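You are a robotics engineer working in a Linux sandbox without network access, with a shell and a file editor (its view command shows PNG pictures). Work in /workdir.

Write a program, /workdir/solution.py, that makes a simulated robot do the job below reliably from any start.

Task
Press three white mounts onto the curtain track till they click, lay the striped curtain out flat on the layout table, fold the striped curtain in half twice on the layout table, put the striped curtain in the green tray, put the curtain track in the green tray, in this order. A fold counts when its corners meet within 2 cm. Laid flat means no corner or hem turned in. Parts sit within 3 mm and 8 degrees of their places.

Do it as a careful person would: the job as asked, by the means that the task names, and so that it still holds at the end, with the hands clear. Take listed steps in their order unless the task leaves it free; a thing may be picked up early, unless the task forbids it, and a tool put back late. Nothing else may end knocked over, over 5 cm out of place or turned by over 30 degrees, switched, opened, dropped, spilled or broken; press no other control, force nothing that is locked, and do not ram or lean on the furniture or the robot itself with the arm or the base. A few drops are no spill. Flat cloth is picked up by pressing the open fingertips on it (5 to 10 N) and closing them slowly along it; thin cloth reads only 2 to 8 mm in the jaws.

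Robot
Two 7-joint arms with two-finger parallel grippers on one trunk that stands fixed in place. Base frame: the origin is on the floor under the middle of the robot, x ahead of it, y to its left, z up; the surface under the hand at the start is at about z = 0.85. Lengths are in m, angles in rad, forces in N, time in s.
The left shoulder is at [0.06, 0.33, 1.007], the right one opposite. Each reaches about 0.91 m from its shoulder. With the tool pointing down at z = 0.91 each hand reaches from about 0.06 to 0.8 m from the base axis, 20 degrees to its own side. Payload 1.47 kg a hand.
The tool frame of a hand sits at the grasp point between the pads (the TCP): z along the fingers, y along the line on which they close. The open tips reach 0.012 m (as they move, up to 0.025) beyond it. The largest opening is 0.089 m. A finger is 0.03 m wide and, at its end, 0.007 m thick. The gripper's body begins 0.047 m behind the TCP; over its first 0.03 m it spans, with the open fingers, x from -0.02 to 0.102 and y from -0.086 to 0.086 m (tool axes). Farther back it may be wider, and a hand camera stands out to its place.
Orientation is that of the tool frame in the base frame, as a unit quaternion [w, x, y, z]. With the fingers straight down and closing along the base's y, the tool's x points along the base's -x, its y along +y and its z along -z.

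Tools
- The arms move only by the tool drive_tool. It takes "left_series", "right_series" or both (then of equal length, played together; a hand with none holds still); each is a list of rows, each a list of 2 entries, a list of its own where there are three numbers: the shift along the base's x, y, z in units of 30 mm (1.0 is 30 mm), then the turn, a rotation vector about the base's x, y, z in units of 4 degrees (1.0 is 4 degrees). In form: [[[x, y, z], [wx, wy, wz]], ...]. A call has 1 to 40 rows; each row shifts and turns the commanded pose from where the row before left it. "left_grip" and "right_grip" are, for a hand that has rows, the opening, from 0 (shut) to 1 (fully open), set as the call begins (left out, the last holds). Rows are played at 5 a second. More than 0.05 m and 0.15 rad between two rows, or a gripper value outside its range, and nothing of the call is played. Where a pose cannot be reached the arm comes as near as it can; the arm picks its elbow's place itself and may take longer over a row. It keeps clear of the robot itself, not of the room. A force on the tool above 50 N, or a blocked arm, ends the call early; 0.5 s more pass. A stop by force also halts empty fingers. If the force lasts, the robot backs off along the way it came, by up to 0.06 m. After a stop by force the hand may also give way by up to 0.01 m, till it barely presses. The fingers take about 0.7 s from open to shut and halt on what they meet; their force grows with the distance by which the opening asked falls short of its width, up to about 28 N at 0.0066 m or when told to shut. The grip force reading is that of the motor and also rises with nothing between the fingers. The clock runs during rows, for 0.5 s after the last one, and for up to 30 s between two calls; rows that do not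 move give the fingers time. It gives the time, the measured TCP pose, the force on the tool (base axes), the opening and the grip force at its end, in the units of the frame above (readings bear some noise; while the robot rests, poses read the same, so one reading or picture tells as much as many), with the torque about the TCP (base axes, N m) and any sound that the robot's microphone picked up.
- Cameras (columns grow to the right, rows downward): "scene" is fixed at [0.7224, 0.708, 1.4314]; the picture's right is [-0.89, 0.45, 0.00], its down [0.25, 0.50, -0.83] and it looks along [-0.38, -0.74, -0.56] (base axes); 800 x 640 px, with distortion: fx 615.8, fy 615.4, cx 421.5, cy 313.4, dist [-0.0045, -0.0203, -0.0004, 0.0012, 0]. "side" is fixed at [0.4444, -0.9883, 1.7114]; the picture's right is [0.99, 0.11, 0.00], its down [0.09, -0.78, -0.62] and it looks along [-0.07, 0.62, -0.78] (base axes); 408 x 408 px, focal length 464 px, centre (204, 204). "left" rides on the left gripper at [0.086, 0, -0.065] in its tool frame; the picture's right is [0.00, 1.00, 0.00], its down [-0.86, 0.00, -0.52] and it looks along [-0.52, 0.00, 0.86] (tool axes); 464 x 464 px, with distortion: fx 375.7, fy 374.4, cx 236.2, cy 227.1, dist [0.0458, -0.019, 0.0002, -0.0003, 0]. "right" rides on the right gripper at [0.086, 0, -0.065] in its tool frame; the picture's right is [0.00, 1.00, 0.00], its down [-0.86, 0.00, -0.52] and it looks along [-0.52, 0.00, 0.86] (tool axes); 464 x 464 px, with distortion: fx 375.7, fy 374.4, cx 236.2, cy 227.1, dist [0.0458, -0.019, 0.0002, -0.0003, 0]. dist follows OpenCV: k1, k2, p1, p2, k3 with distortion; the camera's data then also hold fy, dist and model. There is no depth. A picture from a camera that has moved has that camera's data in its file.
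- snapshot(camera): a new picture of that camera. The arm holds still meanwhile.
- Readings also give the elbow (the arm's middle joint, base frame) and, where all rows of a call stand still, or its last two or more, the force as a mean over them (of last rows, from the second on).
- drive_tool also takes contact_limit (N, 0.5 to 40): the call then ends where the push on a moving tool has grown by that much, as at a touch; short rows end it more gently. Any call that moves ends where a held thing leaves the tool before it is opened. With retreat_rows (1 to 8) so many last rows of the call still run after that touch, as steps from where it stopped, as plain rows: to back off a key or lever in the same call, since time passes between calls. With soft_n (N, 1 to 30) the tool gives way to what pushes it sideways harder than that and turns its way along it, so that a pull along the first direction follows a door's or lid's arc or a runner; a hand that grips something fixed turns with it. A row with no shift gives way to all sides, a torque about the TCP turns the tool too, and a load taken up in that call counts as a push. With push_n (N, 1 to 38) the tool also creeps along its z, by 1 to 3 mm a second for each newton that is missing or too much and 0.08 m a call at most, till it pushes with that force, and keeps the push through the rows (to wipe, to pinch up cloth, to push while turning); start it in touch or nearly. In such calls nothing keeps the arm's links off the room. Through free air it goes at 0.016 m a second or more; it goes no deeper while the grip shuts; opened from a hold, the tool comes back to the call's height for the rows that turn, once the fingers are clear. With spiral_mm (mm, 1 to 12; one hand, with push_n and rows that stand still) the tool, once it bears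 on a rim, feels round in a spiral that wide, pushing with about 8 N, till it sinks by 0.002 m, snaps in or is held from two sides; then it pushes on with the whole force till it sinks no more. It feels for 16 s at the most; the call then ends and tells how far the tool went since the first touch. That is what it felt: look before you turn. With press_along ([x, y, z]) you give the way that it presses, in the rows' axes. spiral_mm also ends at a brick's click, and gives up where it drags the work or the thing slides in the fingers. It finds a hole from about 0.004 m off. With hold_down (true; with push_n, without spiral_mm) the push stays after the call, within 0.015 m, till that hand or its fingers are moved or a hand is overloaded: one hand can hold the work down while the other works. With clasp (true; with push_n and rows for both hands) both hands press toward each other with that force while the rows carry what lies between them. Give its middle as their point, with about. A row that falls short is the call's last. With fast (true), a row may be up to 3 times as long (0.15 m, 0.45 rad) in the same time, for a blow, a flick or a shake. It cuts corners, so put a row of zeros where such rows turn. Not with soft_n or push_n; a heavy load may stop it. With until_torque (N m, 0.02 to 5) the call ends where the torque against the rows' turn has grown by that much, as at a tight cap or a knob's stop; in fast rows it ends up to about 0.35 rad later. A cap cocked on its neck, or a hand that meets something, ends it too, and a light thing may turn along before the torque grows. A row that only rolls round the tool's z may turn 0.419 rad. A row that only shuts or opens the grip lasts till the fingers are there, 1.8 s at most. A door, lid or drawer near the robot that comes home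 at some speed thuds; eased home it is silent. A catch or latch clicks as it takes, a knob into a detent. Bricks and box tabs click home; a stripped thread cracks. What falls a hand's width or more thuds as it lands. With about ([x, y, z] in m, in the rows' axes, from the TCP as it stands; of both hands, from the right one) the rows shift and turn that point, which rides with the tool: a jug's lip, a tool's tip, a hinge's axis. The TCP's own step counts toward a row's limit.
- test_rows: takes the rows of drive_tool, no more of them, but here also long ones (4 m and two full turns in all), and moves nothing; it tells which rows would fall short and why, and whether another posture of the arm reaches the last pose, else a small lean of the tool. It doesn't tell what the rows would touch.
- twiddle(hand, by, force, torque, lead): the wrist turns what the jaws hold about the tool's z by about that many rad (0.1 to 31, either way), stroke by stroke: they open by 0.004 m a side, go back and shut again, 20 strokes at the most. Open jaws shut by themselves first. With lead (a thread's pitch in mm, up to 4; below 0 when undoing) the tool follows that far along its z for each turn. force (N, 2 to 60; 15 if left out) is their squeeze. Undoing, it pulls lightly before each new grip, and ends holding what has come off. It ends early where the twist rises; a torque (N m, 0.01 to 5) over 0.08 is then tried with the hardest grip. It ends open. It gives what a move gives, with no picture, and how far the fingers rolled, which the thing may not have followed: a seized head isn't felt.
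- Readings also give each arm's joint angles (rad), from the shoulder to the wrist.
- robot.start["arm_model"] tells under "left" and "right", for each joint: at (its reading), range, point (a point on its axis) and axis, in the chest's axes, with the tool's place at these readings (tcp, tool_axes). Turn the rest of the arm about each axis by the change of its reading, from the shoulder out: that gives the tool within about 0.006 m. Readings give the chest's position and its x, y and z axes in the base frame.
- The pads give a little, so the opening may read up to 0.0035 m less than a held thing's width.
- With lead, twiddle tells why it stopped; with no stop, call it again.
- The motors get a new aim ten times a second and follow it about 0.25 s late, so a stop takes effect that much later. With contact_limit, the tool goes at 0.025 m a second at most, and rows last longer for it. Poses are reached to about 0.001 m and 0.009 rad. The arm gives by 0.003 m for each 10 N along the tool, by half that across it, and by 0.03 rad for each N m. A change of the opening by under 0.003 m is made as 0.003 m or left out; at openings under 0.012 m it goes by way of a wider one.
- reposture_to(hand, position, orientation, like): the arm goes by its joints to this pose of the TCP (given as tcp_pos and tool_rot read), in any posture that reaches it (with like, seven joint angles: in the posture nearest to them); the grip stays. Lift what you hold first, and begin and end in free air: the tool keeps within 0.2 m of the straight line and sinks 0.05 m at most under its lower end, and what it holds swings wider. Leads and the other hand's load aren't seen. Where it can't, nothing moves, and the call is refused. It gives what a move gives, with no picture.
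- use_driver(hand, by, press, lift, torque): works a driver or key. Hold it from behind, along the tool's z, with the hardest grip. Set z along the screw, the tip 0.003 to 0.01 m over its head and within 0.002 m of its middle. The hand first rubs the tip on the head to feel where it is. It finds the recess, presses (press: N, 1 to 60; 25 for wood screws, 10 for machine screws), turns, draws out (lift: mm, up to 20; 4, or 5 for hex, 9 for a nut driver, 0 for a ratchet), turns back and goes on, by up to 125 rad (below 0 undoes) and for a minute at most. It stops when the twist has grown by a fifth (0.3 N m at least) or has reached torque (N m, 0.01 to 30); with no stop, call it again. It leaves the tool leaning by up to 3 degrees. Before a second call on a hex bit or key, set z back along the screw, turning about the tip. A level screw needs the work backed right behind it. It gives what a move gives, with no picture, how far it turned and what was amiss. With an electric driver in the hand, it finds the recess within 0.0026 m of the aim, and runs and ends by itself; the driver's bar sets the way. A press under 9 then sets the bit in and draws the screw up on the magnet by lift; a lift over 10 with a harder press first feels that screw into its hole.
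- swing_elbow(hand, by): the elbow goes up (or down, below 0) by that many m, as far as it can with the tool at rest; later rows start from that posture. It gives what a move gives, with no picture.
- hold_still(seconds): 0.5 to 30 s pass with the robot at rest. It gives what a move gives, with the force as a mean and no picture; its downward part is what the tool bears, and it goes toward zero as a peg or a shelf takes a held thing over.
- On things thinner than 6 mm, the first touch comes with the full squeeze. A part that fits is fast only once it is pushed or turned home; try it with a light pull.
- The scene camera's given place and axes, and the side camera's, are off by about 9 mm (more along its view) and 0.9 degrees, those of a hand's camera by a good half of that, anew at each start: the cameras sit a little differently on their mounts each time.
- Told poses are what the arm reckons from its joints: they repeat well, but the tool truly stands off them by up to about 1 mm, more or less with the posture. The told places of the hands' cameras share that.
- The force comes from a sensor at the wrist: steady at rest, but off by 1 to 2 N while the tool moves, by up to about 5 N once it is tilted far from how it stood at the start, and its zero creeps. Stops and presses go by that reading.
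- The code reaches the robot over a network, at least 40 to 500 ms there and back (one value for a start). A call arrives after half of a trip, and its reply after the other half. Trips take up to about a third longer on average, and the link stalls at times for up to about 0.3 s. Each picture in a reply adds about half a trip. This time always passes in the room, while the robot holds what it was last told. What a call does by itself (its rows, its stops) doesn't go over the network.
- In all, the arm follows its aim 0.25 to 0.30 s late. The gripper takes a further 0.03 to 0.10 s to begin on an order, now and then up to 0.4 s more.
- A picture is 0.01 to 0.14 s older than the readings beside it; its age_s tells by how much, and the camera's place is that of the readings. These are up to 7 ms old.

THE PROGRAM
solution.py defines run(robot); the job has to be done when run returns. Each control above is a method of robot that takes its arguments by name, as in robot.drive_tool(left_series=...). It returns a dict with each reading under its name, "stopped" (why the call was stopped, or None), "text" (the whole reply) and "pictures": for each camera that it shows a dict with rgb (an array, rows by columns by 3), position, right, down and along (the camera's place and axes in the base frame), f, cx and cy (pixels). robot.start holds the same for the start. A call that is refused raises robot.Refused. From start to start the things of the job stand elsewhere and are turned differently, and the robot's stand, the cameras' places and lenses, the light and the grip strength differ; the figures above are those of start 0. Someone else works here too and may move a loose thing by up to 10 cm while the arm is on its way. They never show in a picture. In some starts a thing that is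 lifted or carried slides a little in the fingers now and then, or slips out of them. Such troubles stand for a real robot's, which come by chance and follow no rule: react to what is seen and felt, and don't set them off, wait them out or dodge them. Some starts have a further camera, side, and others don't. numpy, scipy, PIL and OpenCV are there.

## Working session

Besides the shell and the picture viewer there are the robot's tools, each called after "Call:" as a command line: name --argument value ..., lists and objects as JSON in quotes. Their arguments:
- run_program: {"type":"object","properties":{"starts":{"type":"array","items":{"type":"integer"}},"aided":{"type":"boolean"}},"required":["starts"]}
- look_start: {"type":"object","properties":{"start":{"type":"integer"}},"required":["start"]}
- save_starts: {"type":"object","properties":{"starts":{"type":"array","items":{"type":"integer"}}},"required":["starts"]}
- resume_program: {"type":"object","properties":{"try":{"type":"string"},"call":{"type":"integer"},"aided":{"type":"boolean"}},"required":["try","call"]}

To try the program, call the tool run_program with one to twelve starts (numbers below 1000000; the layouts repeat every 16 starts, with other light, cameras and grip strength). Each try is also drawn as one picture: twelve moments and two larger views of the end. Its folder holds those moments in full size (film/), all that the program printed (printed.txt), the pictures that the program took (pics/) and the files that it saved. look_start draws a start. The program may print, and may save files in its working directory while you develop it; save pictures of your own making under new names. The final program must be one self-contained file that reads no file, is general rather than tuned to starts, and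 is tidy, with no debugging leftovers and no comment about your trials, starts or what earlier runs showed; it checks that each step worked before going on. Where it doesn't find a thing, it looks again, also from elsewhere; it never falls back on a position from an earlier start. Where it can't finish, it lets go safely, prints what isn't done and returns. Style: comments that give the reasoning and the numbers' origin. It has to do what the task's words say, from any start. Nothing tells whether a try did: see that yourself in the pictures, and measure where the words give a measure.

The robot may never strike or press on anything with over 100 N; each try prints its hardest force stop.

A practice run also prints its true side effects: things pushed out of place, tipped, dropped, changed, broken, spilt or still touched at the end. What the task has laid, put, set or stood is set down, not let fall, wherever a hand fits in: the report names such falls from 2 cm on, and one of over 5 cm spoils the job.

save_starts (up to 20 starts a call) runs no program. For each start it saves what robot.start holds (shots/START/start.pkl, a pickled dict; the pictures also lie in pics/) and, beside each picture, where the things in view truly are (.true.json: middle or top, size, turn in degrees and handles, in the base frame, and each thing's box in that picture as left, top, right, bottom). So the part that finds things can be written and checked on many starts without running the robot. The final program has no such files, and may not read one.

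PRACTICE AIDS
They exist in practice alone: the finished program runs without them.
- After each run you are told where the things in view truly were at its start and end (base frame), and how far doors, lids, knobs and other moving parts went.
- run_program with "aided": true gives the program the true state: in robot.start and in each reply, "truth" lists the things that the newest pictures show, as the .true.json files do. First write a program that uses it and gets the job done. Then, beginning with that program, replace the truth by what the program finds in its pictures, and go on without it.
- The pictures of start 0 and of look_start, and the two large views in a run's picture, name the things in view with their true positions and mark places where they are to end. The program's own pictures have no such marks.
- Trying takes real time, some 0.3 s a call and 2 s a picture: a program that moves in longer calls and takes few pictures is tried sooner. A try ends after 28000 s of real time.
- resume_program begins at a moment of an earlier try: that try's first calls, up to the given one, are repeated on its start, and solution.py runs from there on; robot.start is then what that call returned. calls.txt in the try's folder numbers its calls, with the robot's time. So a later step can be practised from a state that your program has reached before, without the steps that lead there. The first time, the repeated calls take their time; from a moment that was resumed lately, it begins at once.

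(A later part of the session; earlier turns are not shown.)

```bash
cd /workdir; ls; wc -l prog/*.py; cat prog/70_curtain.py
```

```text
dev
mont.py
pics
prog
prog_058
prog_060
prog_063
prog_064
prog_066
prog_067
prog_069
prog_074
runs
shots
solution.py
src
start0
summ.py
tools.py
view
  154 prog/10_base.py
  190 prog/20_pictures.py
  253 prog/30_parts.py
  194 prog/40_cloth.py
  162 prog/50_arms.py
  390 prog/60_track.py
  462 prog/70_curtain.py
   30 prog/80_run.py
 1835 total
# ---------------------------------------------------------------------------------- the curtain

PINCH_Z = TABLE + 0.029     # the fingertips are just above flat cloth
STEER, TOW, SQUARE, SHIFT, DRAW, TOW_HEIGHT = True, 0.024, 0.3, 0.0, 0.085, 0.115
BETA, SMOOTH, STRETCH = 0, None, 0


@dataclass
class Pinch:
    """Where the jaws end up. The inner finger stays put while the outer one comes in from the
    side `outward` and gathers an arch of cloth; with no such side both fingers move."""
    pose: Pose
    outward: np.ndarray = (0.0, 0.0)
    opening: float = 0.04
    # For a pinch at one end of an edge:
    along: np.ndarray = None        # the direction in which that edge leaves its corner
    inward: np.ndarray = None       # and that of the other edge
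    corner: np.ndarray = None
    bite: tuple = (0.0007, 0.02)    # what the shut jaws should read

    @staticmethod
    def across(corner, k, deep):
        """Across a corner, for its edge k: from the bare table, or deep with both fingers on the cloth."""
        along, inward = corner.edges[k], corner.edges[1 - k]
        outward = -(along + inward) / norm(along + inward)
        return Pinch(Pose(at_height(corner.xy - (0.058 if deep else 0.034) * outward, PINCH_Z), heading(normal(outward))),
                     outward, 0.04, along, inward, corner.xy)

    @staticmethod
    def astride(end, along, aside, opening, side=0, twist=0.0):
        """Astride a line that is to become a crease, that far from its end. If only one finger is
        to move, `side` is 1 for that on the left of `along` and -1 for the other."""
        end, yaw = end - side * opening / 2 * normal(along), heading(along) + twist
        return Pinch(Pose(at_height(end + aside * along, PINCH_Z), yaw), side * normal(unit(yaw)),
                     opening, along, normal(along), end)

    def inset(self):
        """How far the jaws are from the corner: along the edge, and into the cloth."""
        return np.linalg.solve(np.array([self.along, self.inward]).T, self.pose.p[:2] - self.corner)

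    def slant(self):
        """The angle between the jaws and the edge."""
        return math.asin(min(abs(self.outward @ self.along), 1))

    def opened(self, gap):
        return self.pose.shifted(np.multiply(self.outward, gap / 2))


@dataclass
class Edge:
    """An edge of the curtain as two hands carry it."""
    middle: np.ndarray      # between the two TCPs
    direction: float        # from the right hand to the left
    gap: float
    trail: float            # 1: the cloth lies to the left of that direction, -1: right, 0: hangs

    def moved(self, ahead, height, trail):
        """Shifted to the right of its direction, which as a rule is away from the robot, with the
        fingertips that high."""
        return replace(self, trail=trail, middle=at_height(
            self.middle[:2] - ahead * normal(unit(self.direction)), TABLE + TIP + height))


@dataclass
class Hold:
    """A way for the two hands to take an edge by its corners."""
    pinches: dict
    turns: dict         # half turns by which each hand differs from having its camera outside
    length: float       # of the edge
    drop: float         # of the cloth, from that edge to the opposite one
    cost: float

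    def insets(self):
        return np.array([self.pinches[hand].inset() for hand in HANDS])

    def free(self):
        """The length of cloth that hangs from the jaws."""
        return self.drop - self.insets()[:, 1].mean()

    def gap(self):
        return norm(self.pinches['left'].pose.p - self.pinches['right'].pose.p)

    def pose(self, hand, edge):
        """The jaws are parallel to cloth that hangs, and turn back to their slant as it trails."""
        side, pinch, across = SIDE[hand], self.pinches[hand], unit(edge.direction)
        deeper, swing = pinch.inset()[1] - self.insets()[:, 1].mean(), edge.trail * PI / 2
        offset = at_height(side * edge.gap / 2 * across + deeper * math.sin(swing) * normal(across), -deeper * math.cos(swing))
        return within_reach(hand, Pose(edge.middle + offset, edge.direction + PI * (side > 0)
                                       + side * edge.trail * pinch.slant() + PI * self.turns[hand]))

    def through(self, *edges):
        return {hand: [self.pose(hand, edge) for edge in edges] for hand in HANDS}


def collide(left, right):
    """Whether two upright hands would touch, each taken as discs round wrist, camera and links."""
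    discs = [[(pose.p[:2] + along * unit(pose.yaw) + aside * normal(unit(pose.yaw)), radius)
              for along, aside, radius in ((0, 0, 0.058), (-0.075, 0, 0.033), (0, 0.05, 0.03), (0, -0.05, 0.03))]
             for pose in (left, right)]
    return any(norm(a - b) < ra + rb for (a, ra), (b, rb) in product(*discs))


def holds(pinches, length, drop, cost=0.0):
    """The ways in which both arms can take these two pinches and then hold them side by side."""
    for pair in (dict(zip(HANDS, pinches)), dict(zip(HANDS, pinches[::-1]))):
        turn = wrap(PI / 2 - heading(pair['left'].corner - pair['right'].corner))
        taken, turns = {}, {}
        for hand, pinch in pair.items():
            # The edge has to end up running straight across to the other hand.
            hanging = Pose([0.3, 0.14 * SIDE[hand], 0.9], PI / 2 + PI * (hand == 'left'))
            change = wrap(2 * (heading(pinch.along) - pinch.pose.yaw)) / 2 + turn \
                + wrap(-SIDE[hand] * PI / 2 - heading(pinch.along) - turn)
            for extra in (PI, 0):
                start = legal(hand, replace(pinch.pose, yaw=pinch.pose.yaw + extra))
                count = round((start.yaw + change - hanging.yaw) / PI)
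                end = replace(hanging, yaw=hanging.yaw + PI * count)
                if feasible(hand, start, replace(pinch, pose=start).opened(pinch.opening), end) \
                        and abs(legal(hand, end).yaw - end.yaw) < 1 and (hand not in turns or count % 2 == 0):
                    taken[hand], turns[hand] = replace(pinch, pose=start), count
        if len(turns) == 2 and abs(turn) < 1.9 and not collide(*(pinch.pose for pinch in taken.values())):
            yield Hold(taken, turns, length, drop, cost + 0.2 * abs(turn))


class CurtainWork:
    """Laying out, folding and stowing the striped curtain."""

    def __init__(self, arms, table):
        self.arms, self.table = arms, table
        self.near = table.plan.xy[table.to_curtain == 0].mean(0)
        self.handled = False

    def look(self):
        """The curtain from above, with the hands clear of it."""
        for attempt in range(4):
            hand = 'left' if self.near[1] > -0.12 else 'right'
            self.arms.travel({hand: overhead((np.clip(self.near[0] - 0.08, 0.32, 0.46), self.near[1]), 1.33)})
            pictures = [self.arms.look(hand)]
            if not self.handled:    # the surveys do not always reach the table's edge
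                self.table.edge = min(self.table.edge, Table(pictures).edge)
            cloth = Cloth(pictures, self.near, self.table)
            if not cloth.found:
                cloth = Cloth(self.arms.survey(attempt), (0.5, 0), self.table)
            if cloth.found:
                self.near = cloth.centre
                if cloth.whole or attempt:
                    return cloth
        raise GiveUp('the curtain is nowhere to be seen')

    # -- handling cloth

    def holding(self, hands):
        return all(0.0007 < self.arms.width(hand) < 0.02 for hand in hands)

    def work_jaws(self, pinches, shares, force):
        """Open or shut the jaws in steps, pressing on the table, with the inner fingers at rest."""
        for share in shares:
            gaps = {hand: share * pinch.opening for hand, pinch in pinches.items()}
            self.arms.move({hand: pinch.opened(gaps[hand]).z(self.arms.pose(hand).p[2]) for hand, pinch in pinches.items()},
                           gaps, push_n=force)

    def pinch(self, pinches, forces=(7, 10, 10)):
        """Take the cloth. A hand that gets none tries again, wider and with the next force,
        while the other holds on, for every pinch leaves a crease."""
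        arms, todo = self.arms, pinches
        for hand, pinch in pinches.items():
            pinch.pose = legal(hand, pinch.pose)
        for attempt, force in enumerate(forces):
            opening = {hand: pinches[hand].opening if hand in pinches else OPEN for hand in HANDS}
            poses = {hand: pinch.opened(pinch.opening) for hand, pinch in todo.items()}
            if attempt:
                arms.move({hand: pose.up(0.03) for hand, pose in poses.items()}, opening, rest=1)
            elif not arms.travel({hand: pose.z(0.945) for hand, pose in poses.items()}, opening):
                return False
            arms.move(poses, step=0.03)
            arms.stay(todo, rest=2, push_n=force)
            self.work_jaws(todo, (0.75, 0.5, 0.25, 0), force)
            arms.move({hand: arms.pose(hand).up(0.008) for hand in todo}, rest=2)
            todo = {hand: pinch for hand, pinch in todo.items() if not pinch.bite[0] < arms.width(hand) < pinch.bite[1]}
            if not todo:
                self.handled = True
                return True
            if attempt + 1 == len(forces):
                break
            if self.holding(todo):
                self.unpinch(todo, force)
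            arms.move({hand: arms.pose(hand).up(0.03) for hand in todo})
            for pinch in todo.values():
                pinch.pose, pinch.opening = pinch.opened(-0.008), pinch.opening + 0.008
        self.unpinch(pinches, force)
        arms.rise()
        return False

    def unpinch(self, pinches, force=6.5):
        """Press on the cloth, and let the opening fingers stroke the arches flat."""
        self.arms.move({hand: pinch.opened(0) for hand, pinch in pinches.items()})
        self.arms.stay(pinches, rest=2, push_n=force)
        self.work_jaws(pinches, (0.33, 0.67, 1), force)

    def release(self, hands):
        """Open wide, so that the arch in the jaws can spread, and lift the hands away."""
        self.arms.stay(hands, 0.06)
        self.arms.rise()

    def spread(self, hold, edge):
        """Undo the pinches of an edge that has been drawn out."""
        pinches = {}
        for hand in HANDS:
            pose = hold.pose(hand, edge).z(PINCH_Z)
            closing = normal(unit(pose.yaw))
            pinches[hand] = Pinch(pose, -closing * np.sign(edge.trail * normal(unit(edge.direction)) @ closing),
                                  hold.pinches[hand].opening / 2 + 0.04)
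        self.unpinch(pinches)
        self.arms.rise()

    def lead(self, paths, **options):
        """Move the held cloth; if it slips from a hand, lower it and let go."""
        self.arms.move(paths, step=0.03, **options)
        if self.holding(paths):
            return True
        self.arms.move({hand: self.arms.pose(hand).at([0.5, self.arms.pose(hand).p[1], PINCH_Z + 0.02]) for hand in paths})
        self.release(paths)
        return False

    def hang(self, hold, y, gap):
        """Lift the held cloth till it hangs free, just beyond the table's near edge."""
        top = Edge(np.array([self.table.edge, y, 0]), PI / 2, gap, 0).moved(-0.045, hold.free() + 0.03, 0)
        if hold.free() < 0.25:
            paths = {hand: [self.arms.pose(hand).z(top.middle[2])] for hand in HANDS}
        else:   # the arms get that high only near the robot
            paths = {hand: [self.arms.pose(hand).z(0.95), hold.pose(hand, top.moved(0.11, hold.free() - 0.03, 0))]
                     for hand in HANDS}
        self.near = np.array([self.table.edge + 0.2, y])
        return top if self.lead({hand: paths[hand] + [hold.pose(hand, top)] for hand in HANDS}, rest=2) else None

    def comb(self, hold, top, path):
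        """Let the cloth's end down past the table's edge and draw it along the path. Set down on
        the top, a hem that curls the wrong way would turn under; the edge combs it out."""
        return self.lead(hold.through(top, top.moved(0, hold.free() - 0.04, 0))) and self.lead(hold.through(*path))

    # -- laying out

    def drag(self, cloth):
        """Draw the heap out by the right end of its tape, which frees the two left corners. The
        corners that trail come to lie 0.17 m nearer and 0.13 m farther than the hand."""
        spots = [xy for xy in cloth.tape_ends() + [cloth.centre] if xy[0] > self.table.edge + 0.03
                 and reach_room('left', Pose(at_height(xy, 0.945), 0)) > 0.008]
        goal = max(grid([self.table.edge + 0.21], np.arange(-0.24, -0.165, 0.01)),
                   key=lambda xy: min(self.table.room(xy[None]), 0.06) - 0.1 * xy[1]
                   + min(reach_room('left', Pose(at_height(xy, CLEAR), 0)), 0.01))
        start = spots[0] if spots else max(cloth.outline, key=lambda xy: xy[0]) - (0.03, 0)
        if self.pinch({'left': Pinch(Pose(at_height(start, PINCH_Z), PI / 2), opening=0.035)}):
            here = self.arms.pose('left')
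            if self.lead({'left': [here.z(0.905), here.at(at_height(goal, 0.905))]}):
                self.release(['left'])

    def swivel(self, cloth):
        """Give the curtain's middle half a turn under the open fingertips. Its corners follow by a
        quarter turn and stay flat, so the near edge comes to the left, where it can be taken."""
        arms, goal = self.arms, np.array([self.table.edge + 0.19, 0.04])
        hand = 'left' if cloth.centre[1] > 0 else 'right'
        yaw = azimuth(hand, goal) + SIDE[hand] * PI
        start = Pose(at_height(cloth.centre, TABLE + 0.018), yaw + PI / 2)     # open tips reach 13 mm
        arms.travel({hand: start.z(CLEAR)})
        arms.move({hand: start})
        arms.stay([hand], rest=2, push_n=5)
        arms.move({hand: Pose(at_height(goal, arms.pose(hand).p[2]), yaw - PI / 2)}, push_n=5)
        arms.rise()
        self.near = goal

    def pull_aside(self, track):
        """Move the heap by 8 cm, to where there is most room."""
        cloth = self.look()
        shift = max(ring(0, 0.08), key=lambda shift: min(self.table.room(cloth.outline + shift),
                                                         track.distance(cloth.outline + shift).min()))
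        if self.pinch({'left': Pinch(Pose(at_height(cloth.centre, PINCH_Z), PI))}):
            lifted = self.arms.pose('left').z(CLEAR)
            if self.lead({'left': [lifted, lifted.shifted(shift).z(0.92)]}):
                self.release(['left'])

    def lay_holds(self, cloth):
        """Ways to lift the curtain by an edge; a straight, short edge is the best."""
        for a, b, doubt in cloth.edges():
            short = a.taped != b.taped
            length, drop = (CLOTH_SHORT, CLOTH_LONG) if short else (CLOTH_LONG, CLOTH_SHORT)
            pinches = [Pinch.across(a, 0, short or not a.clear), Pinch.across(b, 1, not (short and b.clear))]
            if norm(b.xy - a.xy) < length + 0.025 \
                    and self.table.room(np.array([pinch.opened(0.08).p[:2] for pinch in pinches])) > 0.01:
                for hold in holds(pinches, length, drop, doubt + (not short)):
                    if hold.pinches['right'].corner is a.xy:    # else the corners would be turned in
                        yield hold

    def lay(self, hold):
        """Draw the curtain over the table's edge and out, so that it trails flat behind."""
        arms, full = self.arms, hold.length - hold.insets()[:, 0].sum()
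        top = self.pinch(hold.pinches) and self.hang(hold, 0, max(min(hold.gap(), full) - 0.012, 0.215))
        if not top:
            return False
        arms.move(hold.through(replace(top, gap=full + 0.02)), contact_limit=3)
        top.gap = (arms.pose('left').p - arms.pose('right').p)[1] - 0.004
        end = top.moved(0.1 + hold.free(), 0.02, 1)     # the corners hang 19 mm out of the jaws
        via = end.moved(-0.24, 0.07, 0.5)
        via.middle[1], end.middle[1] = -BETA * 0.24, -BETA * 0.48
        if not self.comb(hold, top, [via, end]):
            return False
        self.spread(hold, end)
        return True

    def smooth(self, cloth):
        """Stroke the near edge taut."""
        arms, box = self.arms, cloth.quadrangle()[0]
        left, right = sorted(sorted(box, key=lambda xy: xy[0])[:2], key=lambda xy: -xy[1])
        along = (left - right) / norm(left - right)
        starts = {hand: Pose(at_height(xy - 0.03 * SIDE[hand] * along - 0.025 * normal(along), PINCH_Z), heading(normal(along)))
                  for hand, xy in zip(HANDS, (left, right))}
        arms.travel({hand: pose.z(0.945) for hand, pose in starts.items()}, 0)
        arms.move({hand: legal(hand, pose) for hand, pose in starts.items()}, step=0.03)
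        arms.stay(HANDS, rest=2, push_n=6)
        arms.move({hand: arms.pose(hand).shifted(shift * along) for hand, shift in zip(HANDS, SMOOTH)}, step=0.005, rest=2, push_n=6)
        arms.rise()

    def lay_flat(self):
        """The curtain lying flat, where it can be folded."""
        lays, dragged = 0, False        # lays in a row; whether the last step was a drag
        for attempt in range(14):
            cloth = self.look()
            if cloth.flaw() < 0.016 + 0.001 * attempt and self.fold_holds(cloth, 0):
                return cloth
            hold = min(self.lay_holds(cloth), key=lambda hold: hold.cost, default=None)
            # A corner that is turned in stays so if it is pinched, and only those that trail are
            # combed out. So if laying leaves a far corner in doubt, the near ones are taken next.
            if lays > 1 or lays and (hold is None or hold.cost > 0.8) or dragged and hold is None:
                self.swivel(cloth)
                lays, dragged = 0, False
            elif self.handled and hold:
                lays, dragged = lays + (1 if self.lay(hold) else 2), False
            else:
                self.drag(cloth)
                dragged = self.handled
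        raise GiveUp('it does not lie flat')

    # -- folding

    @staticmethod
    def fold_holds(cloth, folds):
        """Ways to take the curtain by the line that halves its long sides."""
        box = cloth.quadrangle()[0]
        a, b, c, d = np.roll(box, int(norm(box[1] - box[0]) < norm(box[2] - box[1])), 0)
        long, short = (b - a + c - d) / 2, (c + d - a - b) / 2
        middle, along = box.mean(0), normal(long) / norm(long)
        if folds == 0:      # a pucker near one end would mislead the outline, but not the stripes
            right, left = (cloth.between_stripes(middle + way * 0.36 * short, long / norm(long)) for way in (-1, 1))
            stripes = heading(left - right)
            along = unit(stripes + SQUARE * wrap(heading(along) - stripes))
            middle = (left + right) / 2 + SHIFT * normal(along) * np.sign(along[1])
        length = abs(short @ along)
        # With a camera between them the hands have to be 0.175 apart.
        aside = min((length - 0.172) / 2, 0.018)
        if folds == 0:
            pinches = [Pinch.astride(middle - way * length / 2 * along, way * along, aside, 0.037) for way in (1, -1)]
        else:
            along = along * np.sign(along[0])
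            near = middle - length / 2 * along
            near = near + normal(along) * ((top_corner() - near) @ normal(along) - STATIC - NEAR_OPEN / 2)
            pinches = [Pinch.astride(near, along, aside, NEAR_OPEN, -1, -0.2),
                       Pinch.astride(middle + length / 2 * along, -along, aside, FAR_OPEN, 1)]
            pinches[0].bite, pinches[1].bite = (0.0026, 0.006), (0.0007, 0.006)
        return [hold for hold in holds(pinches, length, norm(long) / 2 - 0.02) if hold.turns['left'] == 0 or not folds]

    def fold(self, hold, y, turn):
        """Lift the curtain by its middle, so that the halves hang side by side, and draw it out
        flat again. No finger comes near the corners, so they lie as they hung. On the way it is
        steered to the right by `turn`."""
        arms, free = self.arms, hold.free()
        top = self.pinch(hold.pinches, (7,)) and self.hang(hold, y, hold.gap())
        if not top:
            return
        if free < 0.16 and STRETCH:
            arms.move(hold.through(replace(top, gap=top.gap + STRETCH)), contact_limit=3)
            top.gap = (arms.pose('left').p - arms.pose('right').p)[1]
        path = [top.moved(0.05, free - 0.04, 0)]
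        if free > 0.16:
            path.append(path[0].moved(free + 0.07, 0.014, 0))
        else:
            for height in np.maximum(np.linspace(free - 0.055, free - 0.13, 6), DRAW):
                ahead = replace(path[-1], direction=path[-1].direction - turn / 12).moved(0.047 if turn else 0.027, height, 0)
                path.append(replace(ahead, direction=ahead.direction - turn / 12))
            path.append(path[-1].moved(0.8 * (DRAW - 0.014), 0.014, 0))
        if self.comb(hold, top, path):
            arms.stay(HANDS, 0.025)
            arms.rise()
            self.near = path[-1].moved(-free / 2, 0, 0).middle[:2]

    def well_folded(self, cloth, folds):
        return cloth.flaw(folds) < 0.05

    def fold_twice(self):
        """Lay the curtain out and fold it, all over again if a fold goes wrong; returns the packet."""
        for _ in range(3):
            cloth = self.lay_flat()
            if SMOOTH:
                self.smooth(cloth)
                cloth = self.look()
            for folds, (y, turn) in enumerate(((0, 0), (0.12, PI / 2) if STEER else (0.04, 0))):
                for _ in range(5):      # a pinch that takes nothing leaves it as it was
                    ways = self.fold_holds(cloth, folds)
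                    if ways:
                        self.fold(min(ways, key=lambda hold: hold.cost), y, turn)
                    cloth = self.look()
                    if cloth.flaw(folds) > 0.04:
                        break
                if not self.well_folded(cloth, folds + 1):
                    break
            else:
                return cloth
        raise GiveUp('its corners do not meet')

    # -- stowing

    def tray(self):
        for attempt in range(3):
            pictures = look_at_tray(self.arms) + (self.arms.survey(attempt) if attempt else [])
            tray = find_tray(pictures, (0.46, -0.48))
            if tray:
                return tray
        raise GiveUp('the tray is nowhere to be seen')

    def tow(self, cloth, tray):
        """Draw the packet by the middle of its second crease over the rim and into the tray.
        It stays low and under tension all the way; if it hung, its layers would part."""
        box = cloth.quadrangle()[0]
        sides = [(box[k - 1], box[k]) for k in range(4) if norm(box[k] - box[k - 1]) > norm(box[k - 1] - box[k - 2])]
        a, b = max(sides, key=lambda side: sum(side) @ (1, -1))
        inward = normal(b - a) / norm(b - a)
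        if not self.pinch({'right': Pinch(Pose(at_height((a + b) / 2 + TOW * inward, PINCH_Z), heading(a - b)), -inward, TOW + 0.016, bite=(0.0007, 0.006))}):
            return
        start = self.arms.pose('right')
        way = 0.4 * norm(start.p[:2] - tray.across(0.14))
        # A Bezier curve that sets out square to the crease and comes in square to the tray's side.
        knots = np.array([start.p[:2], start.p[:2] - way * inward, tray.across(0.14 + way), tray.across(0.14)])
        points = [np.array([(1 - t) ** 3, 3 * t * (1 - t) ** 2, 3 * t * t * (1 - t), t ** 3]) @ knots
                  for t in np.linspace(0, 1, 12)[1:]] + [tray.across(v) for v in np.linspace(0.11, -0.04, 6)]
        path, tail = [], start.p[:2] + 0.1 * inward
        for xy in points:
            # The packet follows like a trailer, and the jaws turn with it.
            tail = xy + 0.1 * (tail - xy) / norm(tail - xy)
            height = min(0.01 + 1.3 * norm(xy - start.p[:2]), TOW_HEIGHT)
            path.append(Pose(at_height(xy, TABLE + TIP + height), start.yaw + wrap(heading(tail - xy) - heading(inward))))
        if self.lead({'right': path[:6]}) and self.lead({'right': path[6:]}) \
                and self.lead({'right': path[-1].at(at_height(tray.across(-0.09), TABLE + TIP + 0.02))}):
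            self.release(['right'])
        self.near = self.arms.pose('right').p[:2] + (0, 0.08)

    def stow(self, cloth):
        """Bring the packet into the tray."""
        for _ in range(3):
            self.tow(cloth, self.tray())
            cloth = self.look()
            if self.tray().holds(cloth.outline):
                return
        raise GiveUp('it is not wholly in the tray')
```

```bash
cd /workdir; cat dev/var27.py; cat dev/common.py; cat dev/build.sh; cat dev/wrap.py
```

```text
exec(open('/workdir/dev/common.py').read())
def well_folded(self, cloth, folds):
    if folds == 2: log('> checked', folds); close(self, cloth, 1.07)
    gaps(f'F{folds}')
    return cloth.flaw(folds) < 0.05
CurtainWork.well_folded = well_folded
_trace(CurtainWork, 'smooth')
_smooth = CurtainWork.smooth
def smooth(self, cloth):
    global TOP
    c = cs(); TOP = max(np.argsort(c[:, 0])[:2], key=lambda i: c[i, 1]); _smooth(self, cloth)
CurtainWork.smooth = smooth
def top_corner(): return cs()[TOP, :2]
STARTS = [56, 58, 61, 62, 63, 65, 66, 36, 40, 45, 46, 49]
def run(robot):
    global BETA, SMOOTH, STATIC, NEAR_OPEN, FAR_OPEN, LIMIT
    K = STARTS.index(START)
    arms = Arms(robot); arms.calibrate(); work = TrackWork(arms); LIMIT = 130
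    try:
        curtain = CurtainWork(arms, quick_clear(arms, work)); print('t%d;' % PROXY.clock, end=' '); LIMIT = 300
        d = dict(curtain.table.__dict__); d['plan'] = dict(d['plan'].__dict__)
        import pickle; pickle.dump((arms.errors, d), open('state.pkl', 'wb'))
        BETA, SMOOTH = 0.1, ((0.028, 0.01), (0.04, 0.022))[K % 2]
        STATIC, NEAR_OPEN = ((0.141, 0.046), (0.144, 0.046), (0.141, 0.05))[K % 3]
        FAR_OPEN = (0.058, 0.047)[K // 6]
        v = (SMOOTH[0], STATIC, NEAR_OPEN, FAR_OPEN); print(*v, end=' '); log('VAR', *v)
        cloth = curtain.fold_twice(); print('t%d' % PROXY.clock, end='; ')
        curtain.tow(cloth, curtain.tray()); gaps('tray'); print('t%d' % PROXY.clock)
    except GiveUp as t: print('Not done', t)
    except Late: return print('late')
class Late(Exception): pass
def close(self, cloth, z):
    self.arms.travel({'left': overhead((cloth.centre[0] - 0.03, cloth.centre[1]), z)}); self.arms.look('left')
def cs():
    return np.array([t for t in PROXY.truth if t['name'] == 'striped curtain'][0]['own_corners'])
def gaps(name):
    if not PROXY.truth: return
    c = cs(); g = [int(1000 * norm(c[i] - c[j])) for i in range(4) for j in range(i) if norm(c[i] - c[j]) < 0.12]
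    d = str(((c[1:] - c[0])[:, :2] * 1000).round().astype(int).tolist()).replace(' ', '')
    print(f'{name} {max(g) if len(g) == 6 else g}', d if len(g) == 6 else '', end='; '); log('GAPS', name, g, d); return g
_call = Arms.call
def call(self, *a, **k):
    if PROXY.clock > LIMIT: raise Late()
    return _call(self, *a, **k)
Arms.call = call
LIMIT = 300
for _n in ('drag', 'lay', 'swivel', 'unpinch'):
    def _d(fn, n=_n):
        def g(*a, **k): print(n[0], end=''); return fn(*a, **k)
        return g
    setattr(CurtainWork, _n, _d(getattr(CurtainWork, _n)))
def quick_clear(arms, work):
    scene = work.survey(); edge = scene.table.edge
    for m in list(scene.loose):
        if m.head[0] < edge + 0.53 and abs(m.head[1]) < 0.3:
            ways = sorted(work.mount_grasps(scene, [m]), key=lambda w: w[0])
            if not ways: continue
            _, hand, _, yaw, pitch, shift, _ = ways[0]; g = legal(hand, m.grasp(yaw, pitch, shift))
            arms.travel({hand: g.drawn_back(0.06)}, 0.06); arms.move({hand: g}); arms.stay([hand], 0, rest=2)
            arms.move({hand: [g.z(0.97), legal(hand, g.at([edge - 0.06, 0.1 * SIDE[hand], 0.97]))]}, step=0.07, turn=0.28, fast=True); arms.stay([hand], 0.06)
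            scene.loose.remove(m)
    for _ in range(3):
        o = scene.track.outline()
        if (o[:, 1] < -0.23).all() or (o[:, 0] > edge + 0.53).all(): break
        places = [Track(xy, angle) for xy in grid(np.arange(0.5, 0.75, 0.01), (-0.41,)) for angle in (PI / 2 - 0.2, PI / 2, PI / 2 + 0.2)]
        place = max(places, key=lambda place: min(scene.room(place.outline(), track=False), 0.06) - 0.01 * place.centre[0])
        work.move_track(scene, place, detour=(-0.045, 0.28))
        scene = Scene(arms.survey(), work.first)
    return scene.table
#!/bin/bash
# usage: build.sh [variant file]
cd /workdir
python3 - "$1" <<'PY'
import sys, glob
s = ''.join(open(f).read() for f in sorted(glob.glob('prog/*.py')))
w = open('dev/wrap.py').read().replace('#VARIANTS', open(sys.argv[1]).read() if sys.argv[1] else '')
open('solution.py', 'w').write(s + w)
compile(s + w, 'solution.py', 'exec')
PY
python3 -m pyflakes solution.py 2>/dev/null | head


# ======================= DEV WRAPPER (not part of the final program)
import os, time, traceback, builtins, functools
_LOG = open('log.txt', 'w')
START = int(os.getcwd().split('start')[-1]) if 'start' in os.getcwd() else 0
def log(*a):
    _LOG.write(' '.join(str(x) for x in a) + '\n'); _LOG.flush()
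np.set_printoptions(precision=4, suppress=True, legacy='1.25')
class _Proxy:
    def __init__(s, r): s.r = r; s.start = r.start; s.Refused = r.Refused; s.n = 0; s.clock = r.start.get('clock', 0); s.truth = r.start.get('truth')
    def __getattr__(s, name):
        def f(**kw):
            t = time.time(); r = getattr(s.r, name)(**kw); s.n += 1
            opts = {k: (round(v, 2) if isinstance(v, float) else v) for k, v in kw.items() if not k.endswith('series') and k not in ('position', 'orientation', 'like')}
            rows = [f'{k[0]}{len(v)}' for k, v in kw.items() if k.endswith('series')]
            extra = [l[:150] for l in r['text'].split('\n') if not l.startswith(('left', 'right', 'chest', 'clock', 'taken', 'stopped'))]
            line = f'[{s.n} {name[:5]} {" ".join(rows)} {opts} t={r.get("clock", s.clock):.0f} real {time.time() - t:.0f}] {(r["stopped"] or "")[:90]} {" ".join(extra)}'
            s.clock = r.get('clock', s.clock)
            if 'left_tcp_pos' in r:
                for h in HANDS:
                    if r[h + '_tcp_pos'][2] < 0.96 or r[h + '_grip_force'] > 5 or r['stopped']:
                        line += f' | {h[0]} {r[h + "_tcp_pos"]} F{r[h + "_contact_force"]} w{r[h + "_grip_width"]} gf{r[h + "_grip_force"]}'
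            log(line)
            if 'left_elbow' in r and name != 'snapshot': log('   J', *[f"{h[0]} {np.round(r[h + '_joint angles'], 1).tolist()} e{np.round(r[h + '_elbow'], 2).tolist()}" for h in HANDS])
            if r.get('truth'):
                s.truth = r['truth']
                for t in r['truth']:
                    if t['name'] == 'striped curtain': log('   T curtain', t['own_corners'], 'top', t['top_z'], 'open', t['lies_open'])
                log('   T', *[f"{t['name'][-5:]} {t['centre']} y{t.get('yaw')} t{t.get('tilt')};" for t in r['truth'] if t['name'] in ('track mount', 'curtain track')])
            return r
        return f
def _trace(cls, *names):
    for name in names:
        def deco(fn, name=name):
            @functools.wraps(fn)
            def g(*a, **k):
                log('>', name, *[x for x in a[1:] if isinstance(x, (str, int, float, Pose, Track))]); r = fn(*a, **k)
                if isinstance(r, (bool, Track, np.ndarray, tuple)) or cls is None: log('<', name, r)
                if isinstance(r, Scene): log('< scene', r.track, 'loose', [(m.head[:2].round(4).tolist(), *([] if m.upright() else [m.axis.round(2).tolist()])) for m in r.loose], 'bare', r.bare, 'edge', r.table.edge)
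                if isinstance(r, Cloth):
                    q = r.quadrangle(); log('< cloth', 'flaw %.3f' % r.flaw(), 'rag %.3f' % q[1], 'box', q[0].round(3).tolist(), 'corners', [(c.xy.round(3).tolist(), int(c.taped), int(c.clear)) for c in r.corners()])
                return r
            return g
        if cls is None: globals()[name] = deco(globals()[name])
        elif hasattr(cls, name): setattr(cls, name, deco(getattr(cls, name)))
def resumed(robot, name):
    import pickle
    errors, d = pickle.load(open(f'/workdir/runs/{name}/state.pkl', 'rb'))
    table = Table.__new__(Table); table.__dict__.update(d); table.plan = Plan.__new__(Plan); table.plan.__dict__.update(d['plan'])
    arms = Arms(robot); arms.errors = errors; arms.clicks = 3
    if 'left_tcp_pos' not in arms.readings: arms.call('hold_still', seconds=0.5)
    return arms, table
def counter():
    n = int(open('/workdir/dev/counter').read()); open('/workdir/dev/counter', 'w').write(str(n + 1)); return n
def see(arms, text=''):
    arms.call('snapshot', camera='scene')
    for t in arms.readings.get('truth') or []:
        if t['name'] == 'striped curtain': 
            c = np.array(t['own_corners']); print(text, (c * 1000).round().astype(int).tolist(), t['top_z'], t['lies_open'], 'gaps', [int(1000 * norm(c[i] - c[j])) for i in range(4) for j in range(i) if norm(c[i] - c[j]) < 0.1]); return c
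#VARIANTS
_trace(TrackWork, 'survey', 'move_track', 'take', 'fit_one', 'stand_mount', 'seat', 'press', 'press_all', 'into_tray', 'right_mount')
_trace(CurtainWork, 'look', 'pinch', 'drag', 'lay', 'fold', 'spread', 'tow', 'swivel', 'pull_aside', 'lay_flat', 'unfold')
_trace(None, 'find_stud', 'find_held_mount', 'find_tray')
_run = run
def run(robot):
    global PROXY
    PROXY = _Proxy(robot)
    try: _run(PROXY)
    except Exception: log(traceback.format_exc()); print(traceback.format_exc()[-300:])
    log('END cpu', time.process_time())
```

```bash
cd /workdir/dev; cat f9.py; cat w4.py; python3 f6.py 076; python3 f9.py 076; python3 f8.py 076
```

```text
# F2: lengths outside the near jaws on the table (after the pinch) and hanging
import sys, re, ast, glob, numpy as np
np.set_printoptions(legacy='1.25')
I = lambda v: ' '.join('%4d' % round(x) for x in v)
for run in sys.argv[1:]:
  for f in sorted(glob.glob(f'/workdir/runs/{run}_start*/log.txt')):
    var = ([l.strip()[4:] for l in open(f) if l.startswith('VAR')] + [''])[0]
    on = False; rec = []
    for l in open(f):
        if l.startswith('> fold '): on = True; rec.append(dict(first=None, hang=None, tab=None, down=None))
        elif l.startswith('> look'): on = False
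        if not on: continue
        r = rec[-1]
        if l.startswith('['): cur = {h: (np.array(ast.literal_eval(p)) * 1000, round(float(w) * 1000, 1)) for h, p, w in re.findall(r'\| ([lr]) (\[[^\]]*\]) F\[[^\]]*\] w([\d.]+)', l)}; line = l
        if l.startswith('   T curtain'):
            c = np.array(ast.literal_eval(l[l.index('[['):l.index(']]') + 2])) * 1000
            if r['first'] is None: r['first'] = c
            if len(cur) == 2 and all(w < 12 for _, w in cur.values()) and max(p[2] for p, _ in cur.values()) < 892 and r['hang'] is None: r['tab'] = c, dict(cur)
            if c[:, 2].max() < 850 and c[:, 2].min() < 835: r['hang'] = c, dict(cur)
            r['last'] = c
    for r in rec:
        c0 = r['first']
        if r['hang'] is None or r['tab'] is None or np.linalg.norm(c0[0] - c0[1]) > 60 or np.linalg.norm(c0[0] - c0[3]) < 200: continue
        o = [1, 0, 3, 2] if c0[0, 1] > 0 else [3, 2, 1, 0]
        c, h = r['tab']; y = h['r'][0][1]; ch, hh = r['hang']
        if 'r' not in hh: continue
        tab = abs(c[o, 1] - y); hang = hh['r'][0][2] - 25 - ch[o, 2]
        print(f.split('/')[-2].replace('_start', '.'), var[:22].ljust(22), 'flat', I(abs(c0[o, 1] - (y - 29))), '| tab', I(tab), '| hang', I(hang), '| gain', I(hang - tab), '| lat', I(ch[o, 1] - hh['r'][0][1]), 'w', hh['r'][1])
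# time course of corners through F2, relative to corner 0, in the frame of the hands' line (u: far hand -> near hand)
import sys, re, ast, glob, numpy as np
np.set_printoptions(legacy='1.25')
I = lambda v: str(np.round(v).astype(int).tolist()).replace(' ', '')
for run in sys.argv[1:]:
  for f in sorted(glob.glob(f'/workdir/runs/{run}*/log.txt')):
    print(f.split('/')[-2]); on = False; last = None; cur = {}
    for l in open(f):
        if l.startswith("GAPS F1"): on = True
        if l.startswith('GAPS F2'): break
        if not on: continue
        if l.startswith('['): cur = {h: (np.array(ast.literal_eval(p)) * 1000, ast.literal_eval(F), float(w) * 1000) for h, p, F, w in re.findall(r'\| ([lr]) (\[[^\]]*\]) F(\[[^\]]*\]) w([\d.]+)', l)}
        if l.startswith('   T curtain'):
            c = np.array(ast.literal_eval(l[l.index('[['):l.index(']]') + 2])) * 1000
            if last is None or abs(c - last).max() > 1.5: print('   ', 'B', I(c[0]), 'A-B', I(c[1] - c[0]), 'C', I(c[3]), 'D-C', I(c[2] - c[3]), '|', *[h + I(v[0]) + ' w%.1f' % v[2] for h, v in cur.items()]); last = c
076.40 0.028 0.141 0.05 0.047     F1 10 [-3,-12] 23 [-3,-1] w [[4.5,3.2]] hang z [17,33,29] end x [-5,-34,-25] y [-13,-38,-30] max 51
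076.45 0.04 0.141 0.046 0.047     F1 10 [-3,-4] 23 [-1,1] w [[4.4,4.0]] hang z [7,5,-3] end x [-2,-4,0] y [-4,-7,3] max 10
076.49 0.04 0.141 0.05 0.047      F1 10 [-2,-1] 23 [0,1] w [[3.6,4.0]] hang z [8,3,-2] end x [-3,-8,0] y [-6,-8,1] max 12
076.56 0.028 0.141 0.046 0.058    F1 10 [6,-7] 23 [-1,-2] w [[2.7,3.1]] hang z [8,4,1] end x [5,-4,5] y [-5,-8,1] max 14
076.61 0.028 0.141 0.05 0.058     F1 10 [-5,-2] 23 [-2,-2] w [[4.7,4.0]] hang z [2,0,-2] end x [2,-5,1] y [0,-4,1] max 8
076.62 0.04 0.141 0.046 0.058     F1 10 [-4,-6] 23 [-1,-3] w [[4.0,2.7]] hang z [4,17,19] end x [0,-19,-15] y [-1,-24,-23] max 30
076.63 0.028 0.144 0.046 0.058    F1 10 [1,-7] 23 [-6,2] w [[3.2,3.2]] hang z [7,15,2] end x [2,2,17] y [-5,-19,-3] max 21
076.65 0.04 0.141 0.05 0.058      F1 10 [-3,-5] 23 [-1,-1] w [[2.7,2.7]] hang z [16,24,25] end x [-11,-28,-22] y [-11,-27,-24] max 38
076.66 0.028 0.141 0.046 0.047    F1 10 [-23,4] 23 [-1,2] w [[3.1,4.4]] hang z [-3,-4,-9] end x [-21,-25,-19] y [3,-1,8] max 25
076.40 0.028 0.141 0.05 0.047 flat  171  183  144  145 | tab  141  154  139  138 | hang  150  168  138  134 | gain   10   14   -1   -4 | lat   -8    1  -22  -25 w 3.2
076.45 0.04 0.141 0.046 0.047 flat  171  175  160  159 | tab  144  149  153  152 | hang  150  157  160  152 | gain    6    8    8    1 | lat  -17  -13  -15  -18 w 4.0
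076.49 0.04 0.141 0.05 0.047  flat  170  171  163  162 | tab  141  142  152  150 | hang  145  153  155  150 | gain    5   12    3    0 | lat  -18  -14  -10   -8 w 3.6
076.56 0.028 0.141 0.046 0.05 flat  171  178  155  157 | tab  139  146  143  143 | hang  146  154  153  150 | gain    7    8    9    6 | lat    0   -4    4    0 w 2.7
076.61 0.028 0.141 0.05 0.058 flat  171  173  160  162 | tab  140  142  152  153 | hang  151  153  155  153 | gain   11   11    3    0 | lat   -6  -10   -9  -12 w 4.0
076.62 0.04 0.141 0.046 0.058 flat  170  176  144  147 | tab  144  150  138  139 | hang  149  153  134  136 | gain    4    2   -4   -3 | lat   -3   -2   -7  -13 w 2.7
076.63 0.028 0.144 0.046 0.05 flat  173  180  149  147 | tab  139  147  142  136 | hang  147  154  152  139 | gain    8    7   10    3 | lat  -13  -15    6   -9 w 2.9
076.65 0.04 0.141 0.05 0.058  flat  170  175  159  160 | tab  146  151  143  141 | hang  148  164  138  140 | gain    1   12   -4   -1 | lat   -2   12   -8  -12 w 2.7
076.66 0.028 0.141 0.046 0.04 flat  170  166  160  158 | tab  143  140  151  149 | hang  149  146  155  150 | gain    6    6    5    2 | lat  -16    4  -13   -7 w 3.6
076.36 near [1, 2] len [408,411] wid [331,328] gamma -0.004 crease -0.003 off -1.0 w [2,2] far-near L [1,4] R [2,0]
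076.40 near [1, 2] len [408,413] wid [331,329] gamma -0.015 crease 0.003 off -0.4 w [2,2] far-near L [0,7] R [2,3]
076.45 near [1, 2] len [404,411] wid [330,329] gamma 0.002 crease -0.008 off 0.9 w [2,2] far-near L [3,4] R [1,-1]
076.46 near [1, 2] len [407,414] wid [332,329] gamma -0.007 crease 0.009 off -0.4 w [2,2] far-near L [3,3] R [1,0]
076.49 near [1, 2] len [408,408] wid [332,327] gamma 0.011 crease -0.007 off 0.6 w [2,2] far-near L [2,1] R [0,-1]
076.56 near [1, 2] len [407,410] wid [328,322] gamma -0.014 crease 0.014 off -2.6 w [2,2] far-near L [-6,7] R [1,2]
076.61 near [1, 2] len [409,412] wid [334,325] gamma 0.003 crease -0.007 off 1.0 w [2,2] far-near L [5,2] R [2,2]
076.62 near [1, 2] len [407,408] wid [331,326] gamma -0.001 crease -0.016 off 0.4 w [2,2] far-near L [4,5] R [0,5]
076.63 near [1, 2] len [395,415] wid [330,327] gamma -0.029 crease 0.008 off 1.3 w [2,2] far-near L [0,8] R [3,5]
076.65 near [1, 2] len [410,409] wid [331,323] gamma 0.005 crease -0.009 off -0.6 w [2,2] far-near L [3,5] R [1,1]
076.66 near [1, 2] len [389,412] wid [331,324] gamma 0.007 crease -0.006 off 6.0 w [2,2] far-near L [23,-4] R [1,-2]
mean [-0.004 -0.002  0.479  2.545  2.182  2.364  2.545] sd [0.011 0.009 2.046 2.554 6.978 3.351 2.189]
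yshift [-248.517 -195.166   -0.66     1.491] res 0.7
xdiff [238.841  88.031   2.825   1.949] res 2.1
xmean [56.552 37.914  1.505  1.942] res 1.0
ydiff [-13.065  37.459  -0.742   2.923] res 1.3
```

```bash
cd /workdir/dev; python3 ls.py 076_start58 | head -120 | cut -c1-260
```

```text
    T curtain [[.441 .374 .851] [.349 .249 .851] [.572 .192 .851] [.522 .348 .851]] top .917 open .26
    T track [.658 -.145 .86]; [.698 .057 .861]; [.616 .248 .861]; [.574 -.012 .861];
16 < scene [ .6569 -.1472] .2416 loose [([.6973 .0554], ([.6161 .2471], ([.5732 -.0125],] bare [-1 0 1] edge .252
 [35 drive r2 {} t=42] STOP l the force on the tool passed its limit at 56 N (the readings stops so far: 1 the hardest at 56 N | l [.6863 .1063 .9577] F[1.4 2.3 -1.3] w.0532 gf0.1 | r [.5802 -.0124 .9308] F[-1.5 -.4 -2.2] w.0601 gf0.0
    T track [.658 -.145 .86]; [.673 .058 .861]; [.616 .248 .861]; [.574 -.012 .861];
38 > move_track [ .74 -.41] 1.5707
42 > take right [ .6937 -.1374 .8785] yaw=-2.8999 [ . -.] .018 .042
    T track [.741 -.409 .86]; [.673 .058 .861]; [.616 .248 .861]; [.574 -.012 .861];
62 VAR .04 .144 .046 .058
62 > lay_flat
72 < cloth flaw inf rag .062 box [[.513 .087] [.596 .21] [.384 .431] [.316 .315]] corners [([.312 .272] 0 0 ([.336 .244] 0 0 ([.565 .131] 1 0 ([.376 .417] 0 0 ([.315 .326] 0 0]
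72 > drag
72 > pinch
76 < pinch False
81 < cloth flaw .195 rag .057 box [[.507 .092] [.598 .201] [.396 .421] [.305 .328]] corners [([.318 .27] 0 0 ([.338 .245] 0 0 ([.566 .131] 1 0 ([.379 .414] 0 0 ([.316 .356] 0 0]
81 > drag
81 > pinch
85 < pinch False
95 < cloth flaw inf rag .031 box [[.513 .087] [.595 .216] [.417 .419] [.295 .314]] corners [([.323 .273] 0 0 ([.566 .131] 1 0 ([.528 .341] 1 0 ([.387 .41] 0 0 ([.323 .352] 0 0]
95 > drag
95 > pinch
99 < pinch False
104 < cloth flaw .176 rag .031 box [[.507 .089] [.597 .209] [.422 .417] [.298 .316]] corners [([.328 .271] 0 0 ([.567 .131] 1 0 ([.53 .337] 1 0 ([.39 .409] 0 0 ([.326 .351] 0 0]
104 > drag
104 > pinch
108 < pinch False
113 < cloth flaw .177 rag .031 box [[.504 .09] [.598 .206] [.425 .416] [.301 .317]] corners [([.331 .272] 0 0 ([.566 .131] 1 0 ([.53 .338] 1 0 ([.393 .408] 0 0 ([.328 .349] 0 0]
113 > drag
113 > pinch
117 < pinch False
122 < cloth flaw .178 rag .031 box [[.501 .092] [.6 .202] [.427 .416] [.305 .318]] corners [([.335 .271] 0 0 ([.566 .131] 1 0 ([.53 .337] 1 0 ([.396 .407] 0 0 ([.33 .348] 0 0]
122 > drag
122 > pinch
126 < pinch False
131 < cloth flaw .179 rag .030 box [[.498 .094] [.601 .198] [.43 .414] [.306 .318]] corners [([.332 .347] 0 0 ([.336 .273] 0 0 ([.566 .13] 1 0 ([.53 .337] 1 0 ([.397 .406] 0 0]
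131 > drag
131 > pinch
135 < pinch False
140 < cloth flaw .182 rag .031 box [[.503 .094] [.599 .201] [.429 .415] [.304 .312]] corners [([.566 .13] 1 0 ([.53 .337] 1 0 ([.398 .406] 0 0 ([.334 .349] 0 0]
140 > drag
140 > pinch
144 < pinch False
149 < cloth flaw .182 rag .030 box [[.505 .093] [.598 .203] [.43 .414] [.306 .309]] corners [([.567 .131] 1 0 ([.531 .338] 1 0 ([.401 .405] 0 0 ([.336 .347] 0 0]
149 > drag
149 > pinch
153 < pinch False
158 < cloth flaw .182 rag .030 box [[.507 .092] [.597 .204] [.431 .412] [.307 .307]] corners [([.567 .132] 1 0 ([.53 .337] 1 0 ([.403 .404] 0 0 ([.338 .347] 0 0]
158 > drag
158 > pinch
162 < pinch False
167 < cloth flaw .182 rag .030 box [[.509 .091] [.596 .206] [.432 .412] [.308 .306]] corners [([.567 .132] 1 0 ([.532 .335] 1 0 ([.404 .403] 0 0 ([.34 .348] 0 0]
167 > drag
167 > pinch
171 < pinch False
176 < cloth flaw .181 rag .030 box [[.511 .09] [.595 .209] [.43 .411] [.309 .303]] corners [([.566 .131] 1 0 ([.532 .335] 1 0 ([.404 .402] 0 0 ([.341 .346] 0 0]
176 > drag
176 > pinch
180 < pinch False
185 < cloth flaw .181 rag .030 box [[.512 .09] [.595 .208] [.433 .41] [.31 .303]] corners [([.566 .131] 1 0 ([.53 .337] 1 0 ([.406 .401] 0 0 ([.342 .346] 0 0]
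185 > drag
185 > pinch
189 < pinch False
194 < cloth flaw .182 rag .030 box [[.513 .089] [.593 .209] [.433 .41] [.31 .301]] corners [([.565 .13] 1 0 ([.528 .339] 1 0 ([.408 .401] 0 0 ([.343 .345] 0 0]
194 > drag
194 > pinch
198 < pinch False
198 END cpu 16.2014
```

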